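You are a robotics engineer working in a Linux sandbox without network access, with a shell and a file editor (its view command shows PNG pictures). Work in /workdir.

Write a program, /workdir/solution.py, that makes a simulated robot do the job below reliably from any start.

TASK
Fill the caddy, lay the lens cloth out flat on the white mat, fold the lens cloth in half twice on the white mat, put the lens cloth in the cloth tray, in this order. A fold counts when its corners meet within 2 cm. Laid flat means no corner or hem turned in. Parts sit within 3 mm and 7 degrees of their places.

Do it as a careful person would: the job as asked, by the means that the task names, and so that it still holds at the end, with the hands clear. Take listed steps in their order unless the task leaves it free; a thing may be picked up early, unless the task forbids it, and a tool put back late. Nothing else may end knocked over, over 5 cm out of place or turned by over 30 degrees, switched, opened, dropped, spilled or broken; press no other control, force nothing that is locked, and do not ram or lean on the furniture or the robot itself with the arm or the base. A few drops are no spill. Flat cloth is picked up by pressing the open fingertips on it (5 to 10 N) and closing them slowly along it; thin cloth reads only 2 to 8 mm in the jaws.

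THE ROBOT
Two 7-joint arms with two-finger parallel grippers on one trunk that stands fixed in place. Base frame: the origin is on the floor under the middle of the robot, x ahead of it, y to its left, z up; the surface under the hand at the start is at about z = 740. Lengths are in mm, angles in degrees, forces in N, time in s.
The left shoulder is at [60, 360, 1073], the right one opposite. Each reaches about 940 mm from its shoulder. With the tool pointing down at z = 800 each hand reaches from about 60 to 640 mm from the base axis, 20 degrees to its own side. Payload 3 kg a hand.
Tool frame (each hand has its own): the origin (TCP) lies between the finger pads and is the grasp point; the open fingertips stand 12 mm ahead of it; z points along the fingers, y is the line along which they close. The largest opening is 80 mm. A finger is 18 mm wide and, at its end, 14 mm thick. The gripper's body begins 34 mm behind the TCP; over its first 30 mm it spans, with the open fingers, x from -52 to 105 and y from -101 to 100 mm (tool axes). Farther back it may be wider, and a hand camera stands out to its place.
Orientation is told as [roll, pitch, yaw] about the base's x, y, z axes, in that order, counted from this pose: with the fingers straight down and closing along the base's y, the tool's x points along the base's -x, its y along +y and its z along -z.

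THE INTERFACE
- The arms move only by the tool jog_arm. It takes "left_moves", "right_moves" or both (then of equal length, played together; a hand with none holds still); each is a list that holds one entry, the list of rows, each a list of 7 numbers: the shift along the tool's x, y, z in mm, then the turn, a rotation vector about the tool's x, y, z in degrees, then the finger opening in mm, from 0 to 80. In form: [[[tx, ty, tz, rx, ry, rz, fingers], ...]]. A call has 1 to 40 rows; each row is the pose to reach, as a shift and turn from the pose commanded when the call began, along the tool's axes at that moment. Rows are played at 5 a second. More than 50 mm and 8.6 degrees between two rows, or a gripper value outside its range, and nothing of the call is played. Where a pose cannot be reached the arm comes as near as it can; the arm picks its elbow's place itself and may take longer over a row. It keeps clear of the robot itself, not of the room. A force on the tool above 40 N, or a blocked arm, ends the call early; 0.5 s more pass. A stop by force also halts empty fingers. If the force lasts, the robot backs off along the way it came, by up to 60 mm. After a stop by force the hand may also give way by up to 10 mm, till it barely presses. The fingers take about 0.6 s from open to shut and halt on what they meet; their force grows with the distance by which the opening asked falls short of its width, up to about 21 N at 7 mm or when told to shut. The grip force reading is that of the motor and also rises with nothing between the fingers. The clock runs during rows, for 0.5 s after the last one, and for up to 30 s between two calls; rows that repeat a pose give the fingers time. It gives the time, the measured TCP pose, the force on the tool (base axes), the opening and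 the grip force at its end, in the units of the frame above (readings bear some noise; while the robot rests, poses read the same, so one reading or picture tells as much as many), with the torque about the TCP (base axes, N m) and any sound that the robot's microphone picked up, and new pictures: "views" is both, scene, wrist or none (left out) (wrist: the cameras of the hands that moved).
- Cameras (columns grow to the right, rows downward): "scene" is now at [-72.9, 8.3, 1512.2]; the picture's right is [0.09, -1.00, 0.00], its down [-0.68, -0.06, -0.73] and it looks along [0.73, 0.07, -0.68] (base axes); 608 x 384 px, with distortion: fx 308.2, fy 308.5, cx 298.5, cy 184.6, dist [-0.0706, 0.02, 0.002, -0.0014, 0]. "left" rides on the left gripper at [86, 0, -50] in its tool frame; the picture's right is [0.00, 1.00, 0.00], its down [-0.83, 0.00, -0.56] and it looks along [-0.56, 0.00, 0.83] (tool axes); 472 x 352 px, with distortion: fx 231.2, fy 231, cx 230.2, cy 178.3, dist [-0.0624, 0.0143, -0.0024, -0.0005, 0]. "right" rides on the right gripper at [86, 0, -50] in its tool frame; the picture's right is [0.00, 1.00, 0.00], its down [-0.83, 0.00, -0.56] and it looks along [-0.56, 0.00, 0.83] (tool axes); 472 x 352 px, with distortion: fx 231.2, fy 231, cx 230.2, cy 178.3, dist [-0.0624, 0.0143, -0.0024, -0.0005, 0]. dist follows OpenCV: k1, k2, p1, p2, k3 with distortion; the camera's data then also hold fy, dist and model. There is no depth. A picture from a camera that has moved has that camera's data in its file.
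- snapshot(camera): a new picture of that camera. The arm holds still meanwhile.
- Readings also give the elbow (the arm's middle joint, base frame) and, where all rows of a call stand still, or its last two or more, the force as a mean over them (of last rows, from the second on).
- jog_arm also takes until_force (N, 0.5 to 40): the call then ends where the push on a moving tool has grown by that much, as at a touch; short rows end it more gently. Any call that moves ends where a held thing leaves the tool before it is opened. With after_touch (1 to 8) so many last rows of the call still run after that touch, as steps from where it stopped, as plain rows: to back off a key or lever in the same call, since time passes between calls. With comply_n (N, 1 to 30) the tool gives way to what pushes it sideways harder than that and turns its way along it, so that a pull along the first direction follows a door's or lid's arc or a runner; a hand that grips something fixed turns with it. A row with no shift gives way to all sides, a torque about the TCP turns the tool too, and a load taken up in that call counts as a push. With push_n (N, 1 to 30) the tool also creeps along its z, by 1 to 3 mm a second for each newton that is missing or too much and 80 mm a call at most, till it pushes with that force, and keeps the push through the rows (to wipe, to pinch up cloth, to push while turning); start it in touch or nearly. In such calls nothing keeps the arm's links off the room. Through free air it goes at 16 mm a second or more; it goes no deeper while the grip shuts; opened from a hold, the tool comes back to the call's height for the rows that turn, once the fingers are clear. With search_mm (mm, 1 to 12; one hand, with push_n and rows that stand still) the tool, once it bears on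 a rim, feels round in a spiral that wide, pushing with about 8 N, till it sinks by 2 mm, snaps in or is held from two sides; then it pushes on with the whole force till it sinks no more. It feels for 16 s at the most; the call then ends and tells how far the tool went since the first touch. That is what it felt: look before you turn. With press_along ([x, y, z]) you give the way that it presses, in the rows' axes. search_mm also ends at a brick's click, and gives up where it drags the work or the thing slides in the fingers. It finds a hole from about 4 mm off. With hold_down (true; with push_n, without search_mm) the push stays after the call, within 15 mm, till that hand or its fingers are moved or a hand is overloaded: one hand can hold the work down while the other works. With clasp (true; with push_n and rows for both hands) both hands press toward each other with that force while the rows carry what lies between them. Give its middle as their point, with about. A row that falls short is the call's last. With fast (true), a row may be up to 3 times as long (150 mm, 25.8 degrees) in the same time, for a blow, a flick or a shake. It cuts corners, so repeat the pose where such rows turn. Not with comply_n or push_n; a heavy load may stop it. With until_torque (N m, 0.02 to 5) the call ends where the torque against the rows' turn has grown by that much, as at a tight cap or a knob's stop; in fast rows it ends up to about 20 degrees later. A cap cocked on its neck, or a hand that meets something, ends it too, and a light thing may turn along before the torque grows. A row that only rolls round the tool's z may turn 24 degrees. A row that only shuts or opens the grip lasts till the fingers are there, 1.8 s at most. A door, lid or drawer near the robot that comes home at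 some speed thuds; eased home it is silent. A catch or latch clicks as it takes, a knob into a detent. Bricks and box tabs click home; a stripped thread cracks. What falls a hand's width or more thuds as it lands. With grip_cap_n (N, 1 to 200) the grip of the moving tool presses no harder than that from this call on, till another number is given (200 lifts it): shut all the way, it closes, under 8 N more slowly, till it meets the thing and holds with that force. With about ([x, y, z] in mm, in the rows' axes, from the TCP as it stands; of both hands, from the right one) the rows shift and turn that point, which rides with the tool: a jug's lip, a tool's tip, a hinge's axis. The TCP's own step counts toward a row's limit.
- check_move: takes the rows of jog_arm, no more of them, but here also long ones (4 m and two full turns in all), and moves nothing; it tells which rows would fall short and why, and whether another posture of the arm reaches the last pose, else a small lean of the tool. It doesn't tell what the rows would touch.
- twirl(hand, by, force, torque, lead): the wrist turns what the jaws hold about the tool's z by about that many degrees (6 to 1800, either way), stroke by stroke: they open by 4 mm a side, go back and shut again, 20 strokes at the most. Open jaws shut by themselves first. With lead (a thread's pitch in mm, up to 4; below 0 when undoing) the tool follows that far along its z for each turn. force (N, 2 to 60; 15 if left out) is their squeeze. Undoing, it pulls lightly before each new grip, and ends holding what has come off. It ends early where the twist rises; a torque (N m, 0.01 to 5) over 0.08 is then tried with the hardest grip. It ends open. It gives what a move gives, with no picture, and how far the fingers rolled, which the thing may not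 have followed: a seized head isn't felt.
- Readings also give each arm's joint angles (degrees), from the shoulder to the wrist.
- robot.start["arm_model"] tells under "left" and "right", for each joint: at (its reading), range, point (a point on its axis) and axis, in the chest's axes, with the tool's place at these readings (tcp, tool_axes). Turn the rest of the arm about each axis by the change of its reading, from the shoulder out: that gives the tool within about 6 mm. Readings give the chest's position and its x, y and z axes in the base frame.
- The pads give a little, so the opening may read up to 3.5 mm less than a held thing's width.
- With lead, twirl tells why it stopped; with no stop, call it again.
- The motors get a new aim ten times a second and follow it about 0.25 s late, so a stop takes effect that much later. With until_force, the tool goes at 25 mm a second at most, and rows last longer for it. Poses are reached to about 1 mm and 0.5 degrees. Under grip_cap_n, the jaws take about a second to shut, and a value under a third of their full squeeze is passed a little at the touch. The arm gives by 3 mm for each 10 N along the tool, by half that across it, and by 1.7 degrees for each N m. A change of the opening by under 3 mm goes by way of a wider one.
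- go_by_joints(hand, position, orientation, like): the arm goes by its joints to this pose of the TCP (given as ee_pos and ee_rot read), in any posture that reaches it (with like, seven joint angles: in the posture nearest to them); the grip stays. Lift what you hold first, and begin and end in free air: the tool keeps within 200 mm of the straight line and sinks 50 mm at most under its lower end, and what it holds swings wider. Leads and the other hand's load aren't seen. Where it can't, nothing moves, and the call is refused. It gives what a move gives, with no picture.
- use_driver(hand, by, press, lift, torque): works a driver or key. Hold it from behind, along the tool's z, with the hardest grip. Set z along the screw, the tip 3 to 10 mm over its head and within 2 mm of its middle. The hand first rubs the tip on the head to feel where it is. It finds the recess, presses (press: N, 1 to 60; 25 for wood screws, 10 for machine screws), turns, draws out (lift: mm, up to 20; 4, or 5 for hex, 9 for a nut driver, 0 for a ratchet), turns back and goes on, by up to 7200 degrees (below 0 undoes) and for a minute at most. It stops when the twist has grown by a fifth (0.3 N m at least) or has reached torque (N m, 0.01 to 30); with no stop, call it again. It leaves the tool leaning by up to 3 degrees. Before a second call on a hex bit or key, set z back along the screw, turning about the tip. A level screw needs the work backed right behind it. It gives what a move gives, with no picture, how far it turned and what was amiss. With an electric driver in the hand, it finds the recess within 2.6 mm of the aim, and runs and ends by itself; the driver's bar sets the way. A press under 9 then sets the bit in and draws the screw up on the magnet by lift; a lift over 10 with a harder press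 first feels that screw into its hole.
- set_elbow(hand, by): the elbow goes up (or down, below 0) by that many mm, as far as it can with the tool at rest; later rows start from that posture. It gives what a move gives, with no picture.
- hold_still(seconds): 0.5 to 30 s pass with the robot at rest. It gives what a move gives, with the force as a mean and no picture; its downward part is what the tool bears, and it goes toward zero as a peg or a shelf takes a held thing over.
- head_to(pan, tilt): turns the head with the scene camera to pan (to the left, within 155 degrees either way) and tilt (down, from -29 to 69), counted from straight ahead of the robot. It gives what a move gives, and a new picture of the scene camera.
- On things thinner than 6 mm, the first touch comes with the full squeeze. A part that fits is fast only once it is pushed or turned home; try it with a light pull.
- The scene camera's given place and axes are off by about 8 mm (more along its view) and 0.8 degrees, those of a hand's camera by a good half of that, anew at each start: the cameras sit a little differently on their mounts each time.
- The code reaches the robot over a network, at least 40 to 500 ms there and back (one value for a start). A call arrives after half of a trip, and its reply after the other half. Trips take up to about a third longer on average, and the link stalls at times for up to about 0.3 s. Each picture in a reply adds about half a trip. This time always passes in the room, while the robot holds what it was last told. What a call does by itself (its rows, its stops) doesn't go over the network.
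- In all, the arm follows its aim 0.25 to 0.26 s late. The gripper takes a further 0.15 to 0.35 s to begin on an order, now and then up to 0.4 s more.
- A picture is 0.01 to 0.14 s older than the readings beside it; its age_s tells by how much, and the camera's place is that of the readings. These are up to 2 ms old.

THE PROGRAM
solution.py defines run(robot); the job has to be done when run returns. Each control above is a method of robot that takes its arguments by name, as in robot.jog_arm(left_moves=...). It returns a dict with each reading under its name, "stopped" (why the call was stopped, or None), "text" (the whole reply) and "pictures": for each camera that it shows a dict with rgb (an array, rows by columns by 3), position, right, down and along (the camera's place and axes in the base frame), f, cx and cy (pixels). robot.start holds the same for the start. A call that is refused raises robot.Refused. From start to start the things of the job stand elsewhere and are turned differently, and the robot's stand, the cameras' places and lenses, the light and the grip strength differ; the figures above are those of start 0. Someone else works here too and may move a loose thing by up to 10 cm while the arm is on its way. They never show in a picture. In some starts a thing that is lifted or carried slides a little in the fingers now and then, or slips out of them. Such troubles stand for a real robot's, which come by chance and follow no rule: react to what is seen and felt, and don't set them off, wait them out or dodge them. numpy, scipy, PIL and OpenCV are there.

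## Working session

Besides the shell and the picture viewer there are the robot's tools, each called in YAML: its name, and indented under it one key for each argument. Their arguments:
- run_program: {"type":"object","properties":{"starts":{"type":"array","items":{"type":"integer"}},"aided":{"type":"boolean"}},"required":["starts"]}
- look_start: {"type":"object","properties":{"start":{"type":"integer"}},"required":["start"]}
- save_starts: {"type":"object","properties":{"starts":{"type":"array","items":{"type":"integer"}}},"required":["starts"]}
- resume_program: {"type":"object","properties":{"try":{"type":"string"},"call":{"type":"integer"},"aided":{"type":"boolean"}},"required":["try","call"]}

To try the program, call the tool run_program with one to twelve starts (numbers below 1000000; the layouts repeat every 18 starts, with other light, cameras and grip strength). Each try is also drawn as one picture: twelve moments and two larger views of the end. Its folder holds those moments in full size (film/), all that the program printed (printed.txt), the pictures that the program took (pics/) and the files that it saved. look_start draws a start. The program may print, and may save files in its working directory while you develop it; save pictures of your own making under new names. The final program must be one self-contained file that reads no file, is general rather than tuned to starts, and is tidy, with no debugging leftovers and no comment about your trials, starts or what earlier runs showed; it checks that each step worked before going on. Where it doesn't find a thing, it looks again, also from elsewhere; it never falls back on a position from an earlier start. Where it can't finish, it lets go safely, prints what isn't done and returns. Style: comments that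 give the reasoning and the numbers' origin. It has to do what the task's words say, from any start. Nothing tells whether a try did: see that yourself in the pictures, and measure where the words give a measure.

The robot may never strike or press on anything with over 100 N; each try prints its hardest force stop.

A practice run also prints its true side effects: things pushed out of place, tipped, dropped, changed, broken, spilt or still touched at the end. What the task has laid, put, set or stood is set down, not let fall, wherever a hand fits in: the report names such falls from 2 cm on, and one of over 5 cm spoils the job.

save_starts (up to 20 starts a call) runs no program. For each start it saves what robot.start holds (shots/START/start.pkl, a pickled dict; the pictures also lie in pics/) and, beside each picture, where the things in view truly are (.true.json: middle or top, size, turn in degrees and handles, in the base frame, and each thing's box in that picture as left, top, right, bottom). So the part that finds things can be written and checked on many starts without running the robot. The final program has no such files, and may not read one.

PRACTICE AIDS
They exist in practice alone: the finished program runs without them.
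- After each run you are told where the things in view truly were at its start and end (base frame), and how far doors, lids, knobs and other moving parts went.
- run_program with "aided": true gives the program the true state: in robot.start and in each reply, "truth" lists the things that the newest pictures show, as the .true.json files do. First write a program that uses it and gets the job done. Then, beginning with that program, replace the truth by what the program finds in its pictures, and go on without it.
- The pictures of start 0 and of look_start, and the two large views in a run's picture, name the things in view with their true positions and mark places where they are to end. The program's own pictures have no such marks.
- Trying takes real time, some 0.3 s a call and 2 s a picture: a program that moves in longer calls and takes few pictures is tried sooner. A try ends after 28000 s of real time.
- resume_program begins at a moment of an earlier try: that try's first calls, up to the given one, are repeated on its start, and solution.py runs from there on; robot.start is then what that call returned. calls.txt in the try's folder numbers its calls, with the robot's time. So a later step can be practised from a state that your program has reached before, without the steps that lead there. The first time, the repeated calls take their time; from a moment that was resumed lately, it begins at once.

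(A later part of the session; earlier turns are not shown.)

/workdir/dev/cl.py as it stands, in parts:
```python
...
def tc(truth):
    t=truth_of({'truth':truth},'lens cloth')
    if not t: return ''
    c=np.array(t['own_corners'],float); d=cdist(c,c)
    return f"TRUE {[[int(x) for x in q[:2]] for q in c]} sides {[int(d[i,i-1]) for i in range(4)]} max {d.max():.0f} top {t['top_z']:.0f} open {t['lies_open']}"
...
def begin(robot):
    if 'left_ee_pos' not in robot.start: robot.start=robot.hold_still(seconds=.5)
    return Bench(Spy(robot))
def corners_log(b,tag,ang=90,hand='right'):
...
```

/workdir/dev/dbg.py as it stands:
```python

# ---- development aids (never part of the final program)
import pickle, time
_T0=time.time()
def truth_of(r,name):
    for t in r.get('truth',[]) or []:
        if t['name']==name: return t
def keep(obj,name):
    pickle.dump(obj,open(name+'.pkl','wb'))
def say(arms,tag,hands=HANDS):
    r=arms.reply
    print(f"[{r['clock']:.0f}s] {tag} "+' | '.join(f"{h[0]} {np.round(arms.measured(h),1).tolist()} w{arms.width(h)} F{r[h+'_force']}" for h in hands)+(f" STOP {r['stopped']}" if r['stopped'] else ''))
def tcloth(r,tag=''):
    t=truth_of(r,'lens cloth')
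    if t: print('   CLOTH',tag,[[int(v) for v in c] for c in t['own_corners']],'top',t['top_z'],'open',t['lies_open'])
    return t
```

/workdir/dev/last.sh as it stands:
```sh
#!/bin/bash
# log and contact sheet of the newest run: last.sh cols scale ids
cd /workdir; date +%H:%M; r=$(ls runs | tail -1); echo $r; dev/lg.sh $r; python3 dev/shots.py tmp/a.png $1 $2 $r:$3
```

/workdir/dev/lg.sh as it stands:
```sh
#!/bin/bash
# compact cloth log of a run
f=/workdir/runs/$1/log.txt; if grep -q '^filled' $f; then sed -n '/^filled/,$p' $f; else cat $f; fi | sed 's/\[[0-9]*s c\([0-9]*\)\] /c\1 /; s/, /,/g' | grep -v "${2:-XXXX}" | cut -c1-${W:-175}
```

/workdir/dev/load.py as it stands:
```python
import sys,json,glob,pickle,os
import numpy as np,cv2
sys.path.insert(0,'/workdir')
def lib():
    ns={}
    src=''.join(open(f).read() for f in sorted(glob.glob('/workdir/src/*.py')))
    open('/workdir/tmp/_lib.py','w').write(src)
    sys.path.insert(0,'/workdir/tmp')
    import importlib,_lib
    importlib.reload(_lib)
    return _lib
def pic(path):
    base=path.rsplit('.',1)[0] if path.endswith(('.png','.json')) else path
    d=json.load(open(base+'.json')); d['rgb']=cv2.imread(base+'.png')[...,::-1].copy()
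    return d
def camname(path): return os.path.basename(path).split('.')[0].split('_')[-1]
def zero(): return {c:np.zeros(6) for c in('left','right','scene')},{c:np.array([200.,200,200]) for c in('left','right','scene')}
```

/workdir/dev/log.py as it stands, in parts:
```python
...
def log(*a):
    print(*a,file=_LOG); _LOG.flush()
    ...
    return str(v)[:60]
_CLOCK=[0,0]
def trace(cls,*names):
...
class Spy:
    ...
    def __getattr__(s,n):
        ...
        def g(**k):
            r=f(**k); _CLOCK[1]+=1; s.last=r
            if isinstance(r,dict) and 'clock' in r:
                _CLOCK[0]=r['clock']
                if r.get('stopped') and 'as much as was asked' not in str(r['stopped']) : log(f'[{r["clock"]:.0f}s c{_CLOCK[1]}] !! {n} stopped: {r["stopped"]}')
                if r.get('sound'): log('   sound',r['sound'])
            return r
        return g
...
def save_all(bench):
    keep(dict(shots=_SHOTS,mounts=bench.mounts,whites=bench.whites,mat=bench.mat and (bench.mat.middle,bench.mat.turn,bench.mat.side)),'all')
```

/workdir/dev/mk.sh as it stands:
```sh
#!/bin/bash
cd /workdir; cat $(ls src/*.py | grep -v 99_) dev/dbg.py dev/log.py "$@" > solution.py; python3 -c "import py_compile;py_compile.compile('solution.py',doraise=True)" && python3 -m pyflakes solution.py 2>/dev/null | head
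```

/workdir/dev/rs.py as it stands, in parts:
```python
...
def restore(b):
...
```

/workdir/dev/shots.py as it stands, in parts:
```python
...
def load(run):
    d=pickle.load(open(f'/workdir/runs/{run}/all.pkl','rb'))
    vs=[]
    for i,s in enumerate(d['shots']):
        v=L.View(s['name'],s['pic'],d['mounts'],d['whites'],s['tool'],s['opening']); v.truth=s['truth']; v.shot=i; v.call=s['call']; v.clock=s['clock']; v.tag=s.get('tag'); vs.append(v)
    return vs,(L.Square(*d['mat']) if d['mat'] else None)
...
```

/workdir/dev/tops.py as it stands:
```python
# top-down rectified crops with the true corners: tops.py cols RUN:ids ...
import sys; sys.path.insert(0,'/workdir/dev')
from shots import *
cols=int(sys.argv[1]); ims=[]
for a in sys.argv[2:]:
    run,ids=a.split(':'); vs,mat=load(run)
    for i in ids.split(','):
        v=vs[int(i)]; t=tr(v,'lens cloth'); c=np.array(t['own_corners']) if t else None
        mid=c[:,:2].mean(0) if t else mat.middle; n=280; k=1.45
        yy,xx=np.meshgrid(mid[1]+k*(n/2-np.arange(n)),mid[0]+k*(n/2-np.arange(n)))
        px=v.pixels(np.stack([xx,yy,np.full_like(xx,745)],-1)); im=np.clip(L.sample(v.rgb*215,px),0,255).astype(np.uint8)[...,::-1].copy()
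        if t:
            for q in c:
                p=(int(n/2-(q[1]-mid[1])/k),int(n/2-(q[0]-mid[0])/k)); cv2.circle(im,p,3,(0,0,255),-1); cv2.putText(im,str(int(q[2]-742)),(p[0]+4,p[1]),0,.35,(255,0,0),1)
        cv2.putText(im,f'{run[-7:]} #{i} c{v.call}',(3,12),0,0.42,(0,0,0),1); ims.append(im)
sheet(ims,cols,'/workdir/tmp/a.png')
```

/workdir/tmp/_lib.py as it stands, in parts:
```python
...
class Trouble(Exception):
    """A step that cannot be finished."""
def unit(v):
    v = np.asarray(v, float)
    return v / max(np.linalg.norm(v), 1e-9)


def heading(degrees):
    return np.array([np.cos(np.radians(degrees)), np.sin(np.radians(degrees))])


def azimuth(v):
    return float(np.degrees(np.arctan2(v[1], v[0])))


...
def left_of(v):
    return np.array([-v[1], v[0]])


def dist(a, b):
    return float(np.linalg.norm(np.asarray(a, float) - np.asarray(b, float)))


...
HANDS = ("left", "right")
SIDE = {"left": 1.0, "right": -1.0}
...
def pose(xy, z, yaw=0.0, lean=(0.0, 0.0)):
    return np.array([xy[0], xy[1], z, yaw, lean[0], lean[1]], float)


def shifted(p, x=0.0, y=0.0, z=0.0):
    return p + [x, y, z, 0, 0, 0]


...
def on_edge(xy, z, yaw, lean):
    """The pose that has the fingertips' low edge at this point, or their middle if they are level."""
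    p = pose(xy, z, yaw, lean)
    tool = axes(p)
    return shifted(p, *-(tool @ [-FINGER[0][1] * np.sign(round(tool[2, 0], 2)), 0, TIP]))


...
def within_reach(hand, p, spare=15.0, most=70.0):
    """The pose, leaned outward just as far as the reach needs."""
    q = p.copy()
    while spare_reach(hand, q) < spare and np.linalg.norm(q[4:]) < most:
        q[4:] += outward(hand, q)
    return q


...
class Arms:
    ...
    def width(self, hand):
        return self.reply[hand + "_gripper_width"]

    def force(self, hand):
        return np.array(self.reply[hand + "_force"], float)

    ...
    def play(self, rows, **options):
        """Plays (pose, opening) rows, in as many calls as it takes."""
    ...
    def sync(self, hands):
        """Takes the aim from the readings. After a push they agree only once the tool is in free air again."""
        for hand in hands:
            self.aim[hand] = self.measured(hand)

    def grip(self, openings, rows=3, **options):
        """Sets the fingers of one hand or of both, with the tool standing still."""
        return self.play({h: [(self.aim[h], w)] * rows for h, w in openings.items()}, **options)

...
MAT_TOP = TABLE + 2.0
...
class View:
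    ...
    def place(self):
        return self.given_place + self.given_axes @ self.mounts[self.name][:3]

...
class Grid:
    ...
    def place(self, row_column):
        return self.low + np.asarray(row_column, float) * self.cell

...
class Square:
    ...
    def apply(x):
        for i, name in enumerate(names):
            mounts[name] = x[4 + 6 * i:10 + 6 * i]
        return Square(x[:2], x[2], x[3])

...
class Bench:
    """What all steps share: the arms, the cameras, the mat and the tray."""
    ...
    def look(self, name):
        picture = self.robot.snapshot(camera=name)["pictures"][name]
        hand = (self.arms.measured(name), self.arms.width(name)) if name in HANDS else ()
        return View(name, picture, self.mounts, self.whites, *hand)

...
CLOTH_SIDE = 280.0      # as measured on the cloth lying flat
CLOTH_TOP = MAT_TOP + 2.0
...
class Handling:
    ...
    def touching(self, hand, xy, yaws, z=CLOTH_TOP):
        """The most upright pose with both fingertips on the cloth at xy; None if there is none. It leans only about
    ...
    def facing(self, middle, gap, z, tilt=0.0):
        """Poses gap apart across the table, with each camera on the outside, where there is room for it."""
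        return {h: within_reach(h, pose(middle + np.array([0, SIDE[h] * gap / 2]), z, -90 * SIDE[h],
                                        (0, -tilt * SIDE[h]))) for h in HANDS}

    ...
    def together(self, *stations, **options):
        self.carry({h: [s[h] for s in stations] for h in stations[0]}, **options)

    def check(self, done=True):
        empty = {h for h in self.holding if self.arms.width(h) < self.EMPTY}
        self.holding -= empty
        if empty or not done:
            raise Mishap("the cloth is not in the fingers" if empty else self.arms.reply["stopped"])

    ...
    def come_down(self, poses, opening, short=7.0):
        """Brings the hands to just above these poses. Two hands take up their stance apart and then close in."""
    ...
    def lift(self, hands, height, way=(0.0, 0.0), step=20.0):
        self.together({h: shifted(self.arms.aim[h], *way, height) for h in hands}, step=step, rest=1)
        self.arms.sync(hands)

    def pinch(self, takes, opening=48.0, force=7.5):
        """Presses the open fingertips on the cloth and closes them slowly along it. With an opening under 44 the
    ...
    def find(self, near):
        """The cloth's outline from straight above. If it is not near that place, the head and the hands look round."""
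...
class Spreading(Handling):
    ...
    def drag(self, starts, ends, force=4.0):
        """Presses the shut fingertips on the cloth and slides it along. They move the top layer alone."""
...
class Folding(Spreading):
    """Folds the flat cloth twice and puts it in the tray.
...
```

```bash
cd /workdir && cat > dev/z1.py <<'E'
def lay_home(self,gap,retreat=0,back=35,force=5,inset=42,open0=60,drag=25):
    arms=self.arms; y=self.place[1]
    hem=self.place[0]-CLOTH_SIDE/2
    xf=hem+inset+open0/2+drag; body=CLOTH_SIDE-inset-open0/2
    xt=xf+body+10
    st=[(xt,body+47),(xt,body+17),(xt-50,body-20),(xf+15,55),(xf-retreat,36),(xf,18)]
    self.together(self.facing([xt-120,y],gap,MAT_TOP+body+60),self.facing([st[0][0],y],gap,MAT_TOP+st[0][1]),step=30,rest=4)
    self.together(*[self.facing([x,y],gap,MAT_TOP+z) for x,z in st[1:]],step=20,rest=1)
    v=self.bench.look('right'); log(' before open',v.shot,tc(v.truth))
    self.holding=set(); arms.sync(HANDS)
    end=hem+(inset-open0/2)+35-xf
    rows=[(0,0)]*4+[(back*w/70,w) for w in (8,16,24,32,40,50,60,70,70,70)]+[(x,70) for x in np.linspace(back,end,int((back-end)/8)+1)[1:]]+[(end,70)]*2
    ok=arms.play({h:[(shifted(arms.aim[h],x),w) for x,w in rows] for h in HANDS},push_n=force)
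    v=self.bench.look('right'); log(' after',ok,v.shot,[arms.force(h).round().tolist() for h in HANDS],tc(v.truth))
    self.lift(HANDS,60,step=25)
def near_takes(self,truth,inset=42):
    c=np.array(truth_of({'truth':truth},'lens cloth')['own_corners'],float)[:,:2]; c=c[np.argsort(c[:,0])[:2]]; left,right=c[np.argsort(-c[:,1])]
    along=unit(right-left); inward=left_of(along)
    return {h:self.touching(h,k+inset*inward+18*SIDE[h]*along,[azimuth(along)+90-90*SIDE[h]]) for h,k in zip(HANDS,(left,right))},inward
def run(robot):
    b=begin(robot); A=b.arms; restore(b)
    try:
        f=Folding(b); f.place[0]=725; s=f.find(np.array([700,80.]))
        for k in (dict(back=35),dict(back=0,retreat=15),dict(back=35,retreat=15)):
            takes,inward=near_takes(f,_SHOTS[-1]['truth']); f.pinch(takes,opening=60)
            gap=dist(*(p[:2] for p in takes.values())); f.lift(HANDS,80,40*inward)
            f.together(f.facing([720,f.place[1]],gap,1020),step=35,rest=1); log(k,gap)
            lay_home(f,gap,**k); s=f.find(f.place)
    except (Trouble,Mishap) as e: print('TROUBLE',e); b.look('left'); b.look('right')
    finally: save_all(b); print(round(time.time()-_T0))
E
python3 - <<'E'
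s=open('/workdir/dev/log.py').read()
s=s.replace("                _CLOCK[0]=r['clock']\n","""                _CLOCK[0]=r['clock']
                if n!='snapshot': print(_CLOCK[1],round(r['clock']),n[:4],*[(np.round(r[h+'_ee_pos']).astype(int).tolist(),np.round(r[h+'_joint angles']).astype(int).tolist()) for h in HANDS],file=_JOINTS,flush=True)
                if time.time()-_T0>_CAP[0] or r['clock']>_CAP[1]: _CAP[0]=_CAP[1]=1e9; raise Trouble('dev time cap')
""")
s=s.replace("_CLOCK=[0,0]","_CLOCK=[0,0]; _CAP=[1500,1e9]; _JOINTS=open('joints.txt','w')")
open('/workdir/dev/log.py','w').write(s)
E
dev/mk.sh dev/cl.py dev/rs.py dev/z1.py
```

```text
(no output)
```

resume_program:
  try: "030_start16"
  call: 165
  aided: true

```text
start 16: the program ran to its end; ended at 437 s after 25 calls; force stops 0; side effects: clean cloth is still touched; picture: runs/071_start16/film.png
truly, at the start (base frame, mm): air blower middle [692.0, 411.0, 794.0], turned -64.0 degrees; fluid bottle middle [668.0, 549.0, 782.0], turned -121.0 degrees; swab tube middle [655.0, 301.0, 780.0], turned 85.0 degrees; dust brush middle [741.0, 160.0, 775.0], turned 176.0 degrees; tissue pack middle [695.0, 341.0, 770.0], turned -177.0 degrees; lens cloth middle [609.0, -225.0, 757.0], its own corners [[692.0, -250.0, 741.0], [596.0, -316.0, 752.0], [563.0, -292.0, 741.0], [581.0, -95.0, 764.0]], 33% lying open; white mat top [740.0, 100.0, 742.0], turned -90.0 degrees; clean tray top [851.0, -208.0, 744.0], turned -90.0 degrees; caddy middle [810.0, 415.0, 752.0], turned -90.0 degrees
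truly, at the end (base frame, mm): air blower middle [810.0, 508.0, 802.0], turned -64.0 degrees; fluid bottle middle [809.0, 453.0, 790.0], turned -121.0 degrees; swab tube middle [809.0, 406.0, 788.0], turned 85.0 degrees; dust brush middle [810.0, 363.0, 781.0], turned 175.0 degrees; tissue pack middle [809.0, 321.0, 778.0], turned 180.0 degrees; lens cloth middle [911.0, 110.0, 928.0], its own corners [[907.0, -46.0, 967.0], [928.0, 28.0, 787.0], [887.0, 276.0, 892.0], [915.0, 190.0, 894.0]], 18% lying open; white mat top [740.0, 100.0, 742.0], turned -90.0 degrees; clean tray top [851.0, -208.0, 744.0], turned -90.0 degrees; leaflet middle [1092.0, 103.0, 873.0], turned -94.0 degrees; cloth tray middle [851.0, -208.0, 750.0], turned -90.0 degrees; caddy middle [809.0, 415.0, 752.0], turned -90.0 degrees
TROUBLE dev time cap
1512
```

```bash
cd /workdir; r=$(ls runs | tail -1); W=190 dev/lg.sh $r; python3 dev/tops.py 4 $r:1,4,7,10
```

```text
c4 SEE shot 1 a0.964 at [706,77] t2 [281,278] blunt 13 hems 4  TRUE [[573,-66],[852,-56],[839,218],[565,208]] sides [274,279,274,274] max 390 top 747 open 1.0
  c7 pinch l [609,190,756,-88,0,0] w2.3 r [615,-46,756,92,0,0] w2.3
{'back': 35} 238.11676344215067
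 before open 2 TRUE [[667,-56],[906,-41],[884,233],[685,216]] sides [272,239,274,199] max 361 top 770 open 0.85
 after True 3 [[3.0,-1.0,4.0],[4.0,-1.0,6.0]] TRUE [[599,-57],[875,-19],[816,251],[644,205]] sides [266,278,276,178] max 377 top 763 open 0.87
c17 SEE shot 4 a0.813 at [715,94] t9 [276,280] blunt 65 hems 3  TRUE [[600,-56],[875,-18],[816,251],[643,205]] sides [265,277,275,179] max 375 top 762 open 0.87
  c20 pinch l [681,181,756,-99,0,0] w4.0 r [646,-45,756,81,0,0] w2.2
{'back': 0,'retreat': 15} 228.5184303597766Traceback (most recent call last):
  File "/workdir/dev/tops.py", line 8, in <module>
    v=vs[int(i)]; t=tr(v,'lens cloth'); c=np.array(t['own_corners']) if t else None
      ~~^^^^^^^^
IndexError: list index out of range
```

```bash
cd /workdir; cat runs/071_start16/joints.txt | sed 's/, /,/g' | tail -16; tail -28 runs/071_start16/calls.txt | tr '\n' ';'; python3 dev/shots.py tmp/a.png 4 0.8 071_start16:1-7; ls -la --time-style=full-iso runs/071_start16/pics | tail -5
```

```text
5 375 jog_ ([607,193,798],[32,31,-14,121,15,29,-82]) ([611,-50,795],[54,42,-25,106,28,38,-80])
6 377 jog_ ([607,190,762],[30,36,-12,120,16,26,-82]) ([616,-46,763],[53,46,-24,103,30,37,-81])
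7 387 jog_ ([609,190,756],[30,37,-11,119,16,25,-82]) ([615,-46,756],[52,47,-23,103,30,36,-81])
8 389 jog_ ([648,192,831],[30,32,-14,113,12,36,-80]) ([656,-46,832],[50,43,-26,97,25,46,-79])
9 391 jog_ ([719,201,1020],[28,26,-17,91,8,64,-81]) ([718,-38,1021],[47,40,-30,72,20,73,-74])
10 394 jog_ ([900,201,996],[17,55,-13,52,13,52,-84]) ([899,-39,997],[34,62,-26,50,32,34,-81])
11 399 jog_ ([683,198,760],[27,45,-13,103,16,34,-86]) ([682,-37,760],[47,56,-24,86,29,45,-78])
13 405 jog_ ([634,198,755],[28,39,-11,115,16,27,-85]) ([634,-39,756],[50,49,-22,99,28,38,-78])
15 407 jog_ ([633,198,813],[29,32,-13,117,13,33,-83]) ([631,-38,813],[52,42,-24,101,25,42,-76])
16 412 jog_ ([633,80,1029],[49,19,-26,101,10,62,20]) ([459,-319,1031],[46,-29,-38,148,-21,58,3])
18 417 jog_ ([683,180,796],[24,40,-9,104,9,37,-89]) ([644,-43,795],[53,46,-27,98,29,42,-69])
19 418 jog_ ([681,181,763],[24,44,-8,103,10,34,-89]) ([645,-46,764],[51,50,-25,97,30,39,-70])
20 429 jog_ ([681,181,756],[23,45,-7,102,10,34,-89]) ([646,-45,756],[50,51,-24,97,30,39,-70])
21 431 jog_ ([721,174,832],[22,42,-8,94,7,45,-88]) ([685,-51,832],[48,47,-26,90,25,48,-69])
22 433 jog_ ([717,197,1020],[25,26,-13,91,6,64,-80]) ([719,-34,1020],[46,41,-29,71,19,73,-73])
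23 436 jog_ ([899,195,996],[16,54,-10,54,10,50,-83]) ([900,-36,997],[32,62,-22,50,28,33,-80])
163 362.9 s jog_arm;164 367.0 s jog_arm;165 367.2 s snapshot;166 367.6 s snapshot;167 367.8 s snapshot;168 369.8 s jog_arm;169 370.1 s snapshot;170 375.3 s jog_arm;171 376.6 s jog_arm;172 387.1 s jog_arm;173 389.0 s jog_arm;174 391.1 s jog_arm;175 394.2 s jog_arm;176 399.1 s jog_arm;177 399.4 s snapshot;178 405.3 s jog_arm;179 405.6 s snapshot;180 407.2 s jog_arm;181 411.6 s jog_arm;182 411.9 s snapshot;183 417.2 s jog_arm;184 418.5 s jog_arm;185 429.0 s jog_arm;186 430.9 s jog_arm;187 433.0 s jog_arm;188 436.1 s jog_arm;189 436.3 s snapshot;190 436.6 s snapshot;-rw-r--r-- 1 agent agent 209490 1970-01-01 00:00:00.000000000 +0000 221_left.png
-rw-r--r-- 1 agent agent    277 1970-01-01 00:00:00.000000000 +0000 229_left.json
-rw-r--r-- 1 agent agent 225881 1970-01-01 00:00:00.000000000 +0000 229_left.png
-rw-r--r-- 1 agent agent    279 1970-01-01 00:00:00.000000000 +0000 230_right.json
-rw-r--r-- 1 agent agent 221883 1970-01-01 00:00:00.000000000 +0000 230_right.png
```

View /workdir/tmp/a.png

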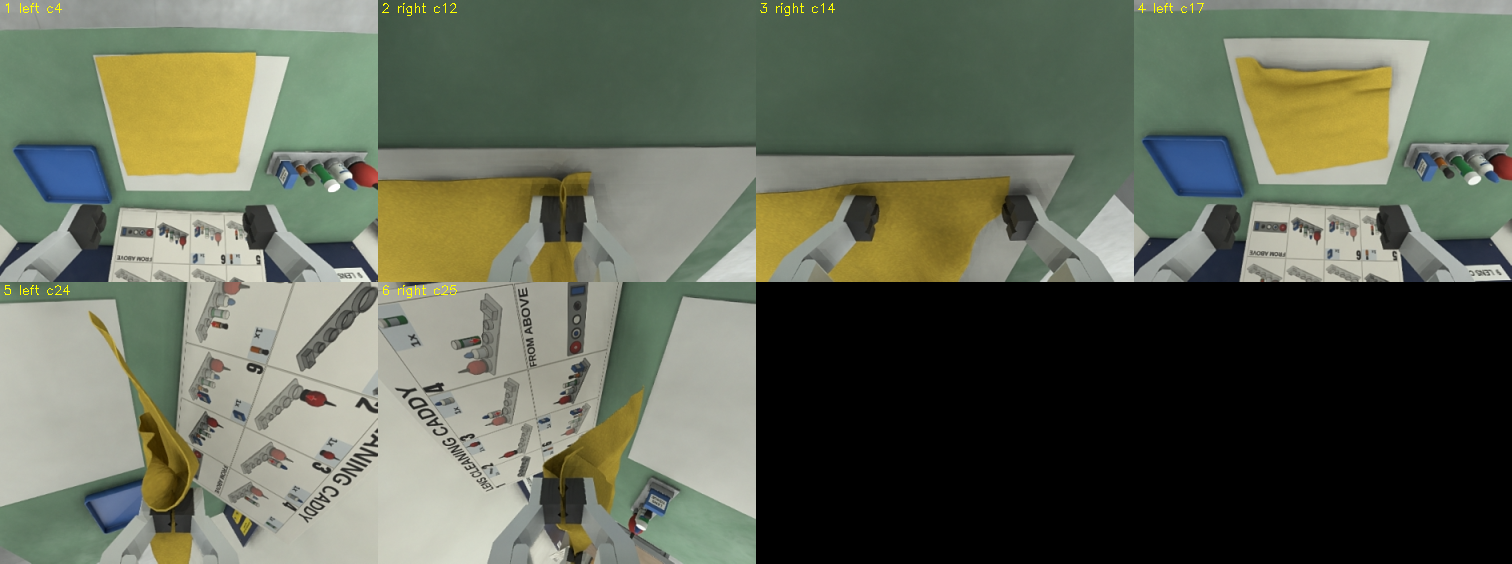

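```bash
cd /workdir && python3 dev/tops.py 2 071_start16:1,4 && python3 - <<'E'
s=open('/workdir/dev/cl.py').read()
s=s.replace("    return Bench(Spy(robot))","    global _T0; _T0=time.time()\n    return Bench(Spy(robot))")
open('/workdir/dev/cl.py','w').write(s)
s=open('/workdir/dev/log.py').read()
s=s.replace("            r=f(**k); _CLOCK[1]+=1; s.last=r\n","            global _T0\n            r=f(**k); _CLOCK[1]+=1; s.last=r\n            if _CLOCK[1]==1: _T0=time.time()\n")
open('/workdir/dev/log.py','w').write(s)
E
```

```text
(no output)
```

View /workdir/tmp/a.png

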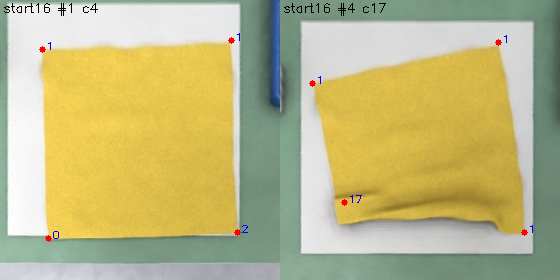

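```bash
cd /workdir && cat > dev/z2.py <<'E'
def corner_pinch(self,truth,d=30,op=54):
    arms=self.arms
    c=np.array(truth_of({'truth':truth},'lens cloth')['own_corners'],float)[:,:2]; c=c[np.argsort(c[:,0])[:2]]; left,right=c[np.argsort(-c[:,1])]
    along=unit(right-left); inward=left_of(along)
    takes={h:on_edge(k+d*unit(inward+SIDE[h]*along),CLOTH_TOP,azimuth(inward+SIDE[h]*along),(0,0)) for h,k in zip(HANDS,(left,right))}
    self.come_down(takes,op)
    ws=[op]*6+list(np.arange(op-4,0,-4))+[0,0,0]; lag=[op,op]+ws
    ok=arms.play({h:[(shifted(arms.aim[h],*(SIDE[h]*along*(op-l)*.354)),w) for w,l in zip(ws,lag)] for h in HANDS},push_n=7.5)
    if not ok: arms.grip({h:0 for h in HANDS},rows=2)
    v=self.bench.look('left'); log(' pinched',ok,v.shot,[arms.width(h) for h in HANDS],tc(v.truth))
    self.holding=set(HANDS); self.check()
    gap=dist(*(arms.aim[h][:2] for h in HANDS)); self.lift(HANDS,80,40*inward); return gap
def lay_home(self,gap,press=4,op=54,drag=15,d=30):
    arms=self.arms; y=self.place[1]
    def st(x,z): return {h:within_reach(h,pose((x,y+SIDE[h]*gap/2),MAT_TOP+z,-45*SIDE[h])) for h in HANDS}
    hem=self.place[0]-CLOTH_SIDE/2; xf=hem+d*.707+drag; body=245; xt=xf+body+20
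    self.together(st(720,300),st(xt,body+47),step=30,rest=4)
    v=self.bench.look('left'); log(' hang',v.shot,[[int(x) for x in q] for q in truth_of({'truth':v.truth},'lens cloth')['own_corners']])
    self.together(*[st(*p) for p in [(xt,body+17),(xt-50,body-20),(xf+25,45),(xf,16)]],step=20,rest=1)
    v=self.bench.look('left'); log(' before open',v.shot,tc(v.truth))
    self.holding=set(); arms.sync(HANDS)
    ws=[0]*3+list(np.arange(6,op+1,6))+[op]*4; lag=[0,0]+ws
    ok=arms.play({h:[(shifted(arms.aim[h],-drag*l/op,SIDE[h]*l*.354*bool(press)),w) for w,l in zip(ws,lag)] for h in HANDS},**({'push_n':press} if press else {}))
    v=self.bench.look('left'); log(' after',ok,v.shot,tc(v.truth))
    self.lift(HANDS,60,step=25)
def run(robot):
    b=begin(robot); A=b.arms; restore(b)
    try:
        f=Folding(b); f.place[0]=725; s=f.find(np.array([700,80.]))
        for k in (dict(press=4),dict(press=0),dict(press=4,drag=30)):
            gap=corner_pinch(f,_SHOTS[-1]['truth']); log(k,gap)
            lay_home(f,gap,**k); s=f.find(f.place)
    except (Trouble,Mishap) as e: print('TROUBLE',e); b.look('left'); b.look('right')
    finally: save_all(b); print(round(time.time()-_T0))
E
dev/mk.sh dev/cl.py dev/rs.py dev/z2.py
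```

```text
(no output)
```

resume_program:
  try: "030_start16"
  call: 165
  aided: true

```text
start 16: the program ran to its end; ended at 386 s after 11 calls; force stops 0; side effects: clean cloth is still touched; picture: runs/072_start16/film.png
truly, at the start (base frame, mm): air blower middle [692.0, 411.0, 794.0], turned -64.0 degrees; fluid bottle middle [668.0, 549.0, 782.0], turned -121.0 degrees; swab tube middle [655.0, 301.0, 780.0], turned 85.0 degrees; dust brush middle [741.0, 160.0, 775.0], turned 176.0 degrees; tissue pack middle [695.0, 341.0, 770.0], turned -177.0 degrees; lens cloth middle [609.0, -225.0, 757.0], its own corners [[692.0, -250.0, 741.0], [596.0, -316.0, 752.0], [563.0, -292.0, 741.0], [581.0, -95.0, 764.0]], 33% lying open; white mat top [740.0, 100.0, 742.0], turned -90.0 degrees; clean tray top [851.0, -208.0, 744.0], turned -90.0 degrees; caddy middle [810.0, 415.0, 752.0], turned -90.0 degrees
truly, at the end (base frame, mm): lens cloth middle [701.0, 78.0, 744.0], its own corners [[579.0, -63.0, 755.0], [836.0, -57.0, 743.0], [831.0, 219.0, 743.0], [563.0, 205.0, 748.0]], 94% lying open; caddy middle [809.0, 415.0, 752.0], turned -90.0 degrees
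TROUBLE the cloth is not in the fingers
41
```

```bash
cd /workdir && W=190 dev/last.sh 5 0.7 2-16
```

```text
23:05
072_start16
c4 SEE shot 1 a0.967 at [706,78] t2 [281,280] blunt 14 hems 4  TRUE [[573,-66],[852,-56],[839,218],[565,208]] sides [274,279,274,274] max 390 top 747 open 1.0
c7 !! jog_arm stopped: stopped in row 17 (right hand): the arm was blocked (forearm on the other arm); the commanded pose is now the measured one
 pinched False 2 [0.1,2.1] TRUE [[579,-63],[836,-57],[831,219],[563,205]] sides [268,257,276,268] max 378 top 758 open 0.94
```

View /workdir/tmp/a.png

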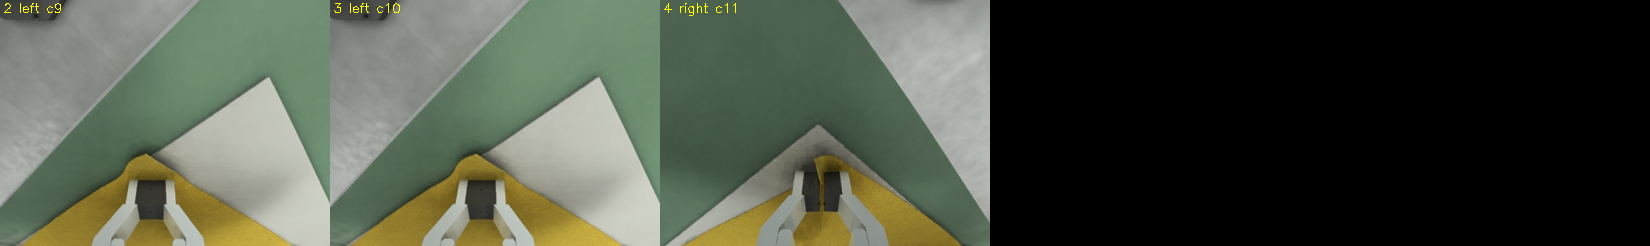

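```bash
cd /workdir && python3 - <<'E'
s=open('dev/z2.py').read()
s=s.replace("azimuth(inward+SIDE[h]*along),(0,0))","azimuth(inward+SIDE[h]*along),10*unit(inward+SIDE[h]*along))")
s=s.replace("d=30,op=54","d=29,op=50").replace("op=54,drag=15,d=30","op=50,drag=15,d=36")
s=s.replace("MAT_TOP+z,-45*SIDE[h]))","MAT_TOP+z,-45*SIDE[h],10*heading(-45*SIDE[h])))").replace("(xf,16)]","(xf,17)]")
s=s.replace("        for k in (dict(press=4),","""        st={h:on_edge(np.array(xy),CLOTH_TOP,-90*SIDE[h],(0,-6*SIDE[h])) for h,xy in zip(HANDS,((600.,190),(605.,-48)))}
        f.drag(st,{h:shifted(p,25,6) for h,p in st.items()}); s=f.find(f.place)
        for k in (dict(press=4),""")
open('dev/z2.py','w').write(s)
E
dev/mk.sh dev/cl.py dev/rs.py dev/z2.py
```

```text
(no output)
```

resume_program:
  try: "030_start16"
  call: 165
  aided: true

```text
start 16: the program ran to its end; ended at 398 s after 17 calls; force stops 0; side effects: clean cloth is still touched; picture: runs/073_start16/film.png
truly, at the start (base frame, mm): air blower middle [692.0, 411.0, 794.0], turned -64.0 degrees; fluid bottle middle [668.0, 549.0, 782.0], turned -121.0 degrees; swab tube middle [655.0, 301.0, 780.0], turned 85.0 degrees; dust brush middle [741.0, 160.0, 775.0], turned 176.0 degrees; tissue pack middle [695.0, 341.0, 770.0], turned -177.0 degrees; lens cloth middle [609.0, -225.0, 757.0], its own corners [[692.0, -250.0, 741.0], [596.0, -316.0, 752.0], [563.0, -292.0, 741.0], [581.0, -95.0, 764.0]], 33% lying open; white mat top [740.0, 100.0, 742.0], turned -90.0 degrees; clean tray top [851.0, -208.0, 744.0], turned -90.0 degrees; caddy middle [810.0, 415.0, 752.0], turned -90.0 degrees
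truly, at the end (base frame, mm): lens cloth middle [708.0, 77.0, 744.0], its own corners [[598.0, -65.0, 750.0], [851.0, -54.0, 743.0], [832.0, 221.0, 743.0], [563.0, 203.0, 742.0]], 94% lying open; white mat top [740.0, 100.0, 742.0], turned -90.0 degrees; cloth tray middle [851.0, -208.0, 750.0], turned -90.0 degrees; caddy middle [809.0, 415.0, 752.0], turned -90.0 degrees
TROUBLE the cloth is not in the fingers
62
```

```bash
cd /workdir && W=190 dev/last.sh 5 0.7 3-17
```

```text
23:08
073_start16
c4 SEE shot 1 a0.967 at [706,78] t2 [281,280] blunt 14 hems 4  TRUE [[573,-66],[852,-56],[839,218],[565,208]] sides [274,279,274,274] max 390 top 747 open 1.0
c10 SEE shot 2 a0.933 at [708,77] t2 [277,279] blunt 30 hems 4  TRUE [[598,-65],[851,-56],[839,218],[565,206]] sides [273,253,274,274] max 388 top 762 open 0.97
c13 !! jog_arm stopped: stopped in row 17 (right hand): the arm was blocked (forearm on the other arm); the commanded pose is now the measured one
 pinched False 3 [0.1,1.6] TRUE [[598,-65],[851,-54],[832,221],[563,203]] sides [270,253,275,269] max 386 top 761 open 0.94
```

View /workdir/tmp/a.png

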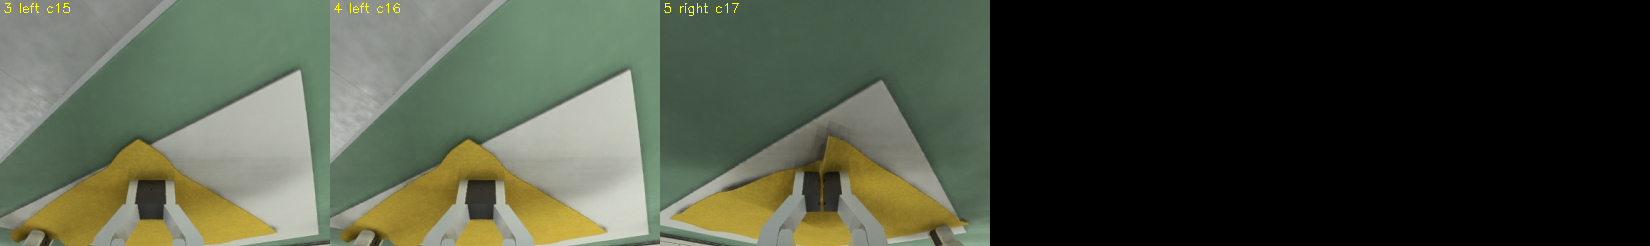

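```bash
cd /workdir && cat > dev/fk.py <<'E'
import pickle,sys,numpy as np
from scipy.spatial.transform import Rotation as R
M=pickle.load(open('/workdir/shots/0/start.pkl','rb'))['arm_model']
def fk(h,q):
    m=M[h]; P=np.array(m['point']+[m['tcp']],float); A=np.array(m['axis'],float)
    for i in range(7):
        r=R.from_rotvec(A[i]/np.linalg.norm(A[i])*(q[i]-m['at'][i]),degrees=True)
        P[i+1:]=P[i]+r.apply(P[i+1:]-P[i]); 
        if i<6: A[i+1:]=r.apply(A[i+1:])
    return P+[0,0,1073],A
def rows(run):
    for l in open(f'/workdir/runs/{run}/joints.txt'):
        c,t,n,rest=l.split(' ',3); a=eval(rest.replace(') (','),(')); yield int(c),n,a
if __name__=='__main__':
    for c,n,a in rows(sys.argv[1]):
        if str(c) in sys.argv[2:]:
            for h,(p,q) in zip(('left','right'),a):
                P,A=fk(h,q); print(c,h[0],q,'elbow',P[3].round(),'wrist',P[4].round(),'j7',P[6].round(),'tcp',P[7].round(),p)
E
python3 dev/fk.py 073_start16 7 13; python3 dev/fk.py 072_start16 7; python3 dev/fk.py 071_start16 7 20; grep '!!' runs/073_start16/log.txt
```

```text
7 l [24, 38, -6, 116, 22, 25, -91] elbow [ 300.  262. 1272.] wrist [537. 201. 964.] j7 [626. 191. 859.] tcp [627. 180. 759.] [625, 188, 756]
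7 r [51, 49, -23, 100, 39, 36, -86] elbow [ 267. -156. 1223.] wrist [542. -60. 960.] j7 [630. -44. 854.] tcp [631. -34. 755.] [631, -33, 756]
13 l [26, 35, -5, 126, 28, 12, -42] elbow [ 287.  258. 1285.] wrist [482. 197. 949.] j7 [581. 195. 853.] tcp [593. 185. 754.] [598, 182, 757]
13 r [54, 48, -23, 105, 46, 27, -53] elbow [ 254. -148. 1228.] wrist [511. -54. 946.] j7 [610. -43. 850.] tcp [620. -30. 751.] [627, -33, 757]
7 l [31, 35, -11, 123, 16, 23, -35] elbow [ 280.  246. 1285.] wrist [501. 195. 964.] j7 [588. 184. 858.] tcp [589. 184. 758.] [588, 185, 756]
7 r [53, 45, -22, 107, 28, 34, -34] elbow [ 252. -157. 1242.] wrist [509. -59. 962.] j7 [594. -40. 854.] tcp [593. -41. 754.] [596, -40, 756]
7 l [30, 37, -11, 119, 16, 25, -82] elbow [ 289.  246. 1277.] wrist [520. 195. 964.] j7 [608. 185. 857.] tcp [609. 184. 757.] [609, 190, 756]
7 r [52, 47, -23, 103, 30, 36, -81] elbow [ 260. -157. 1233.] wrist [530. -61. 964.] j7 [616. -43. 857.] tcp [616. -42. 757.] [615, -46, 756]
20 l [23, 45, -7, 102, 10, 34, -89] elbow [ 323.  259. 1239.] wrist [596. 195. 963.] j7 [682. 180. 856.] tcp [681. 179. 756.] [681, 181, 756]
20 r [50, 51, -24, 97, 30, 39, -70] elbow [ 274. -157. 1213.] wrist [558. -66. 958.] j7 [644. -52. 850.] tcp [643. -52. 750.] [646, -45, 756]
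[396s c13] !! jog_arm stopped: stopped in row 17 (right hand): the arm was blocked (forearm on the other arm); the commanded pose is now the measured one
```

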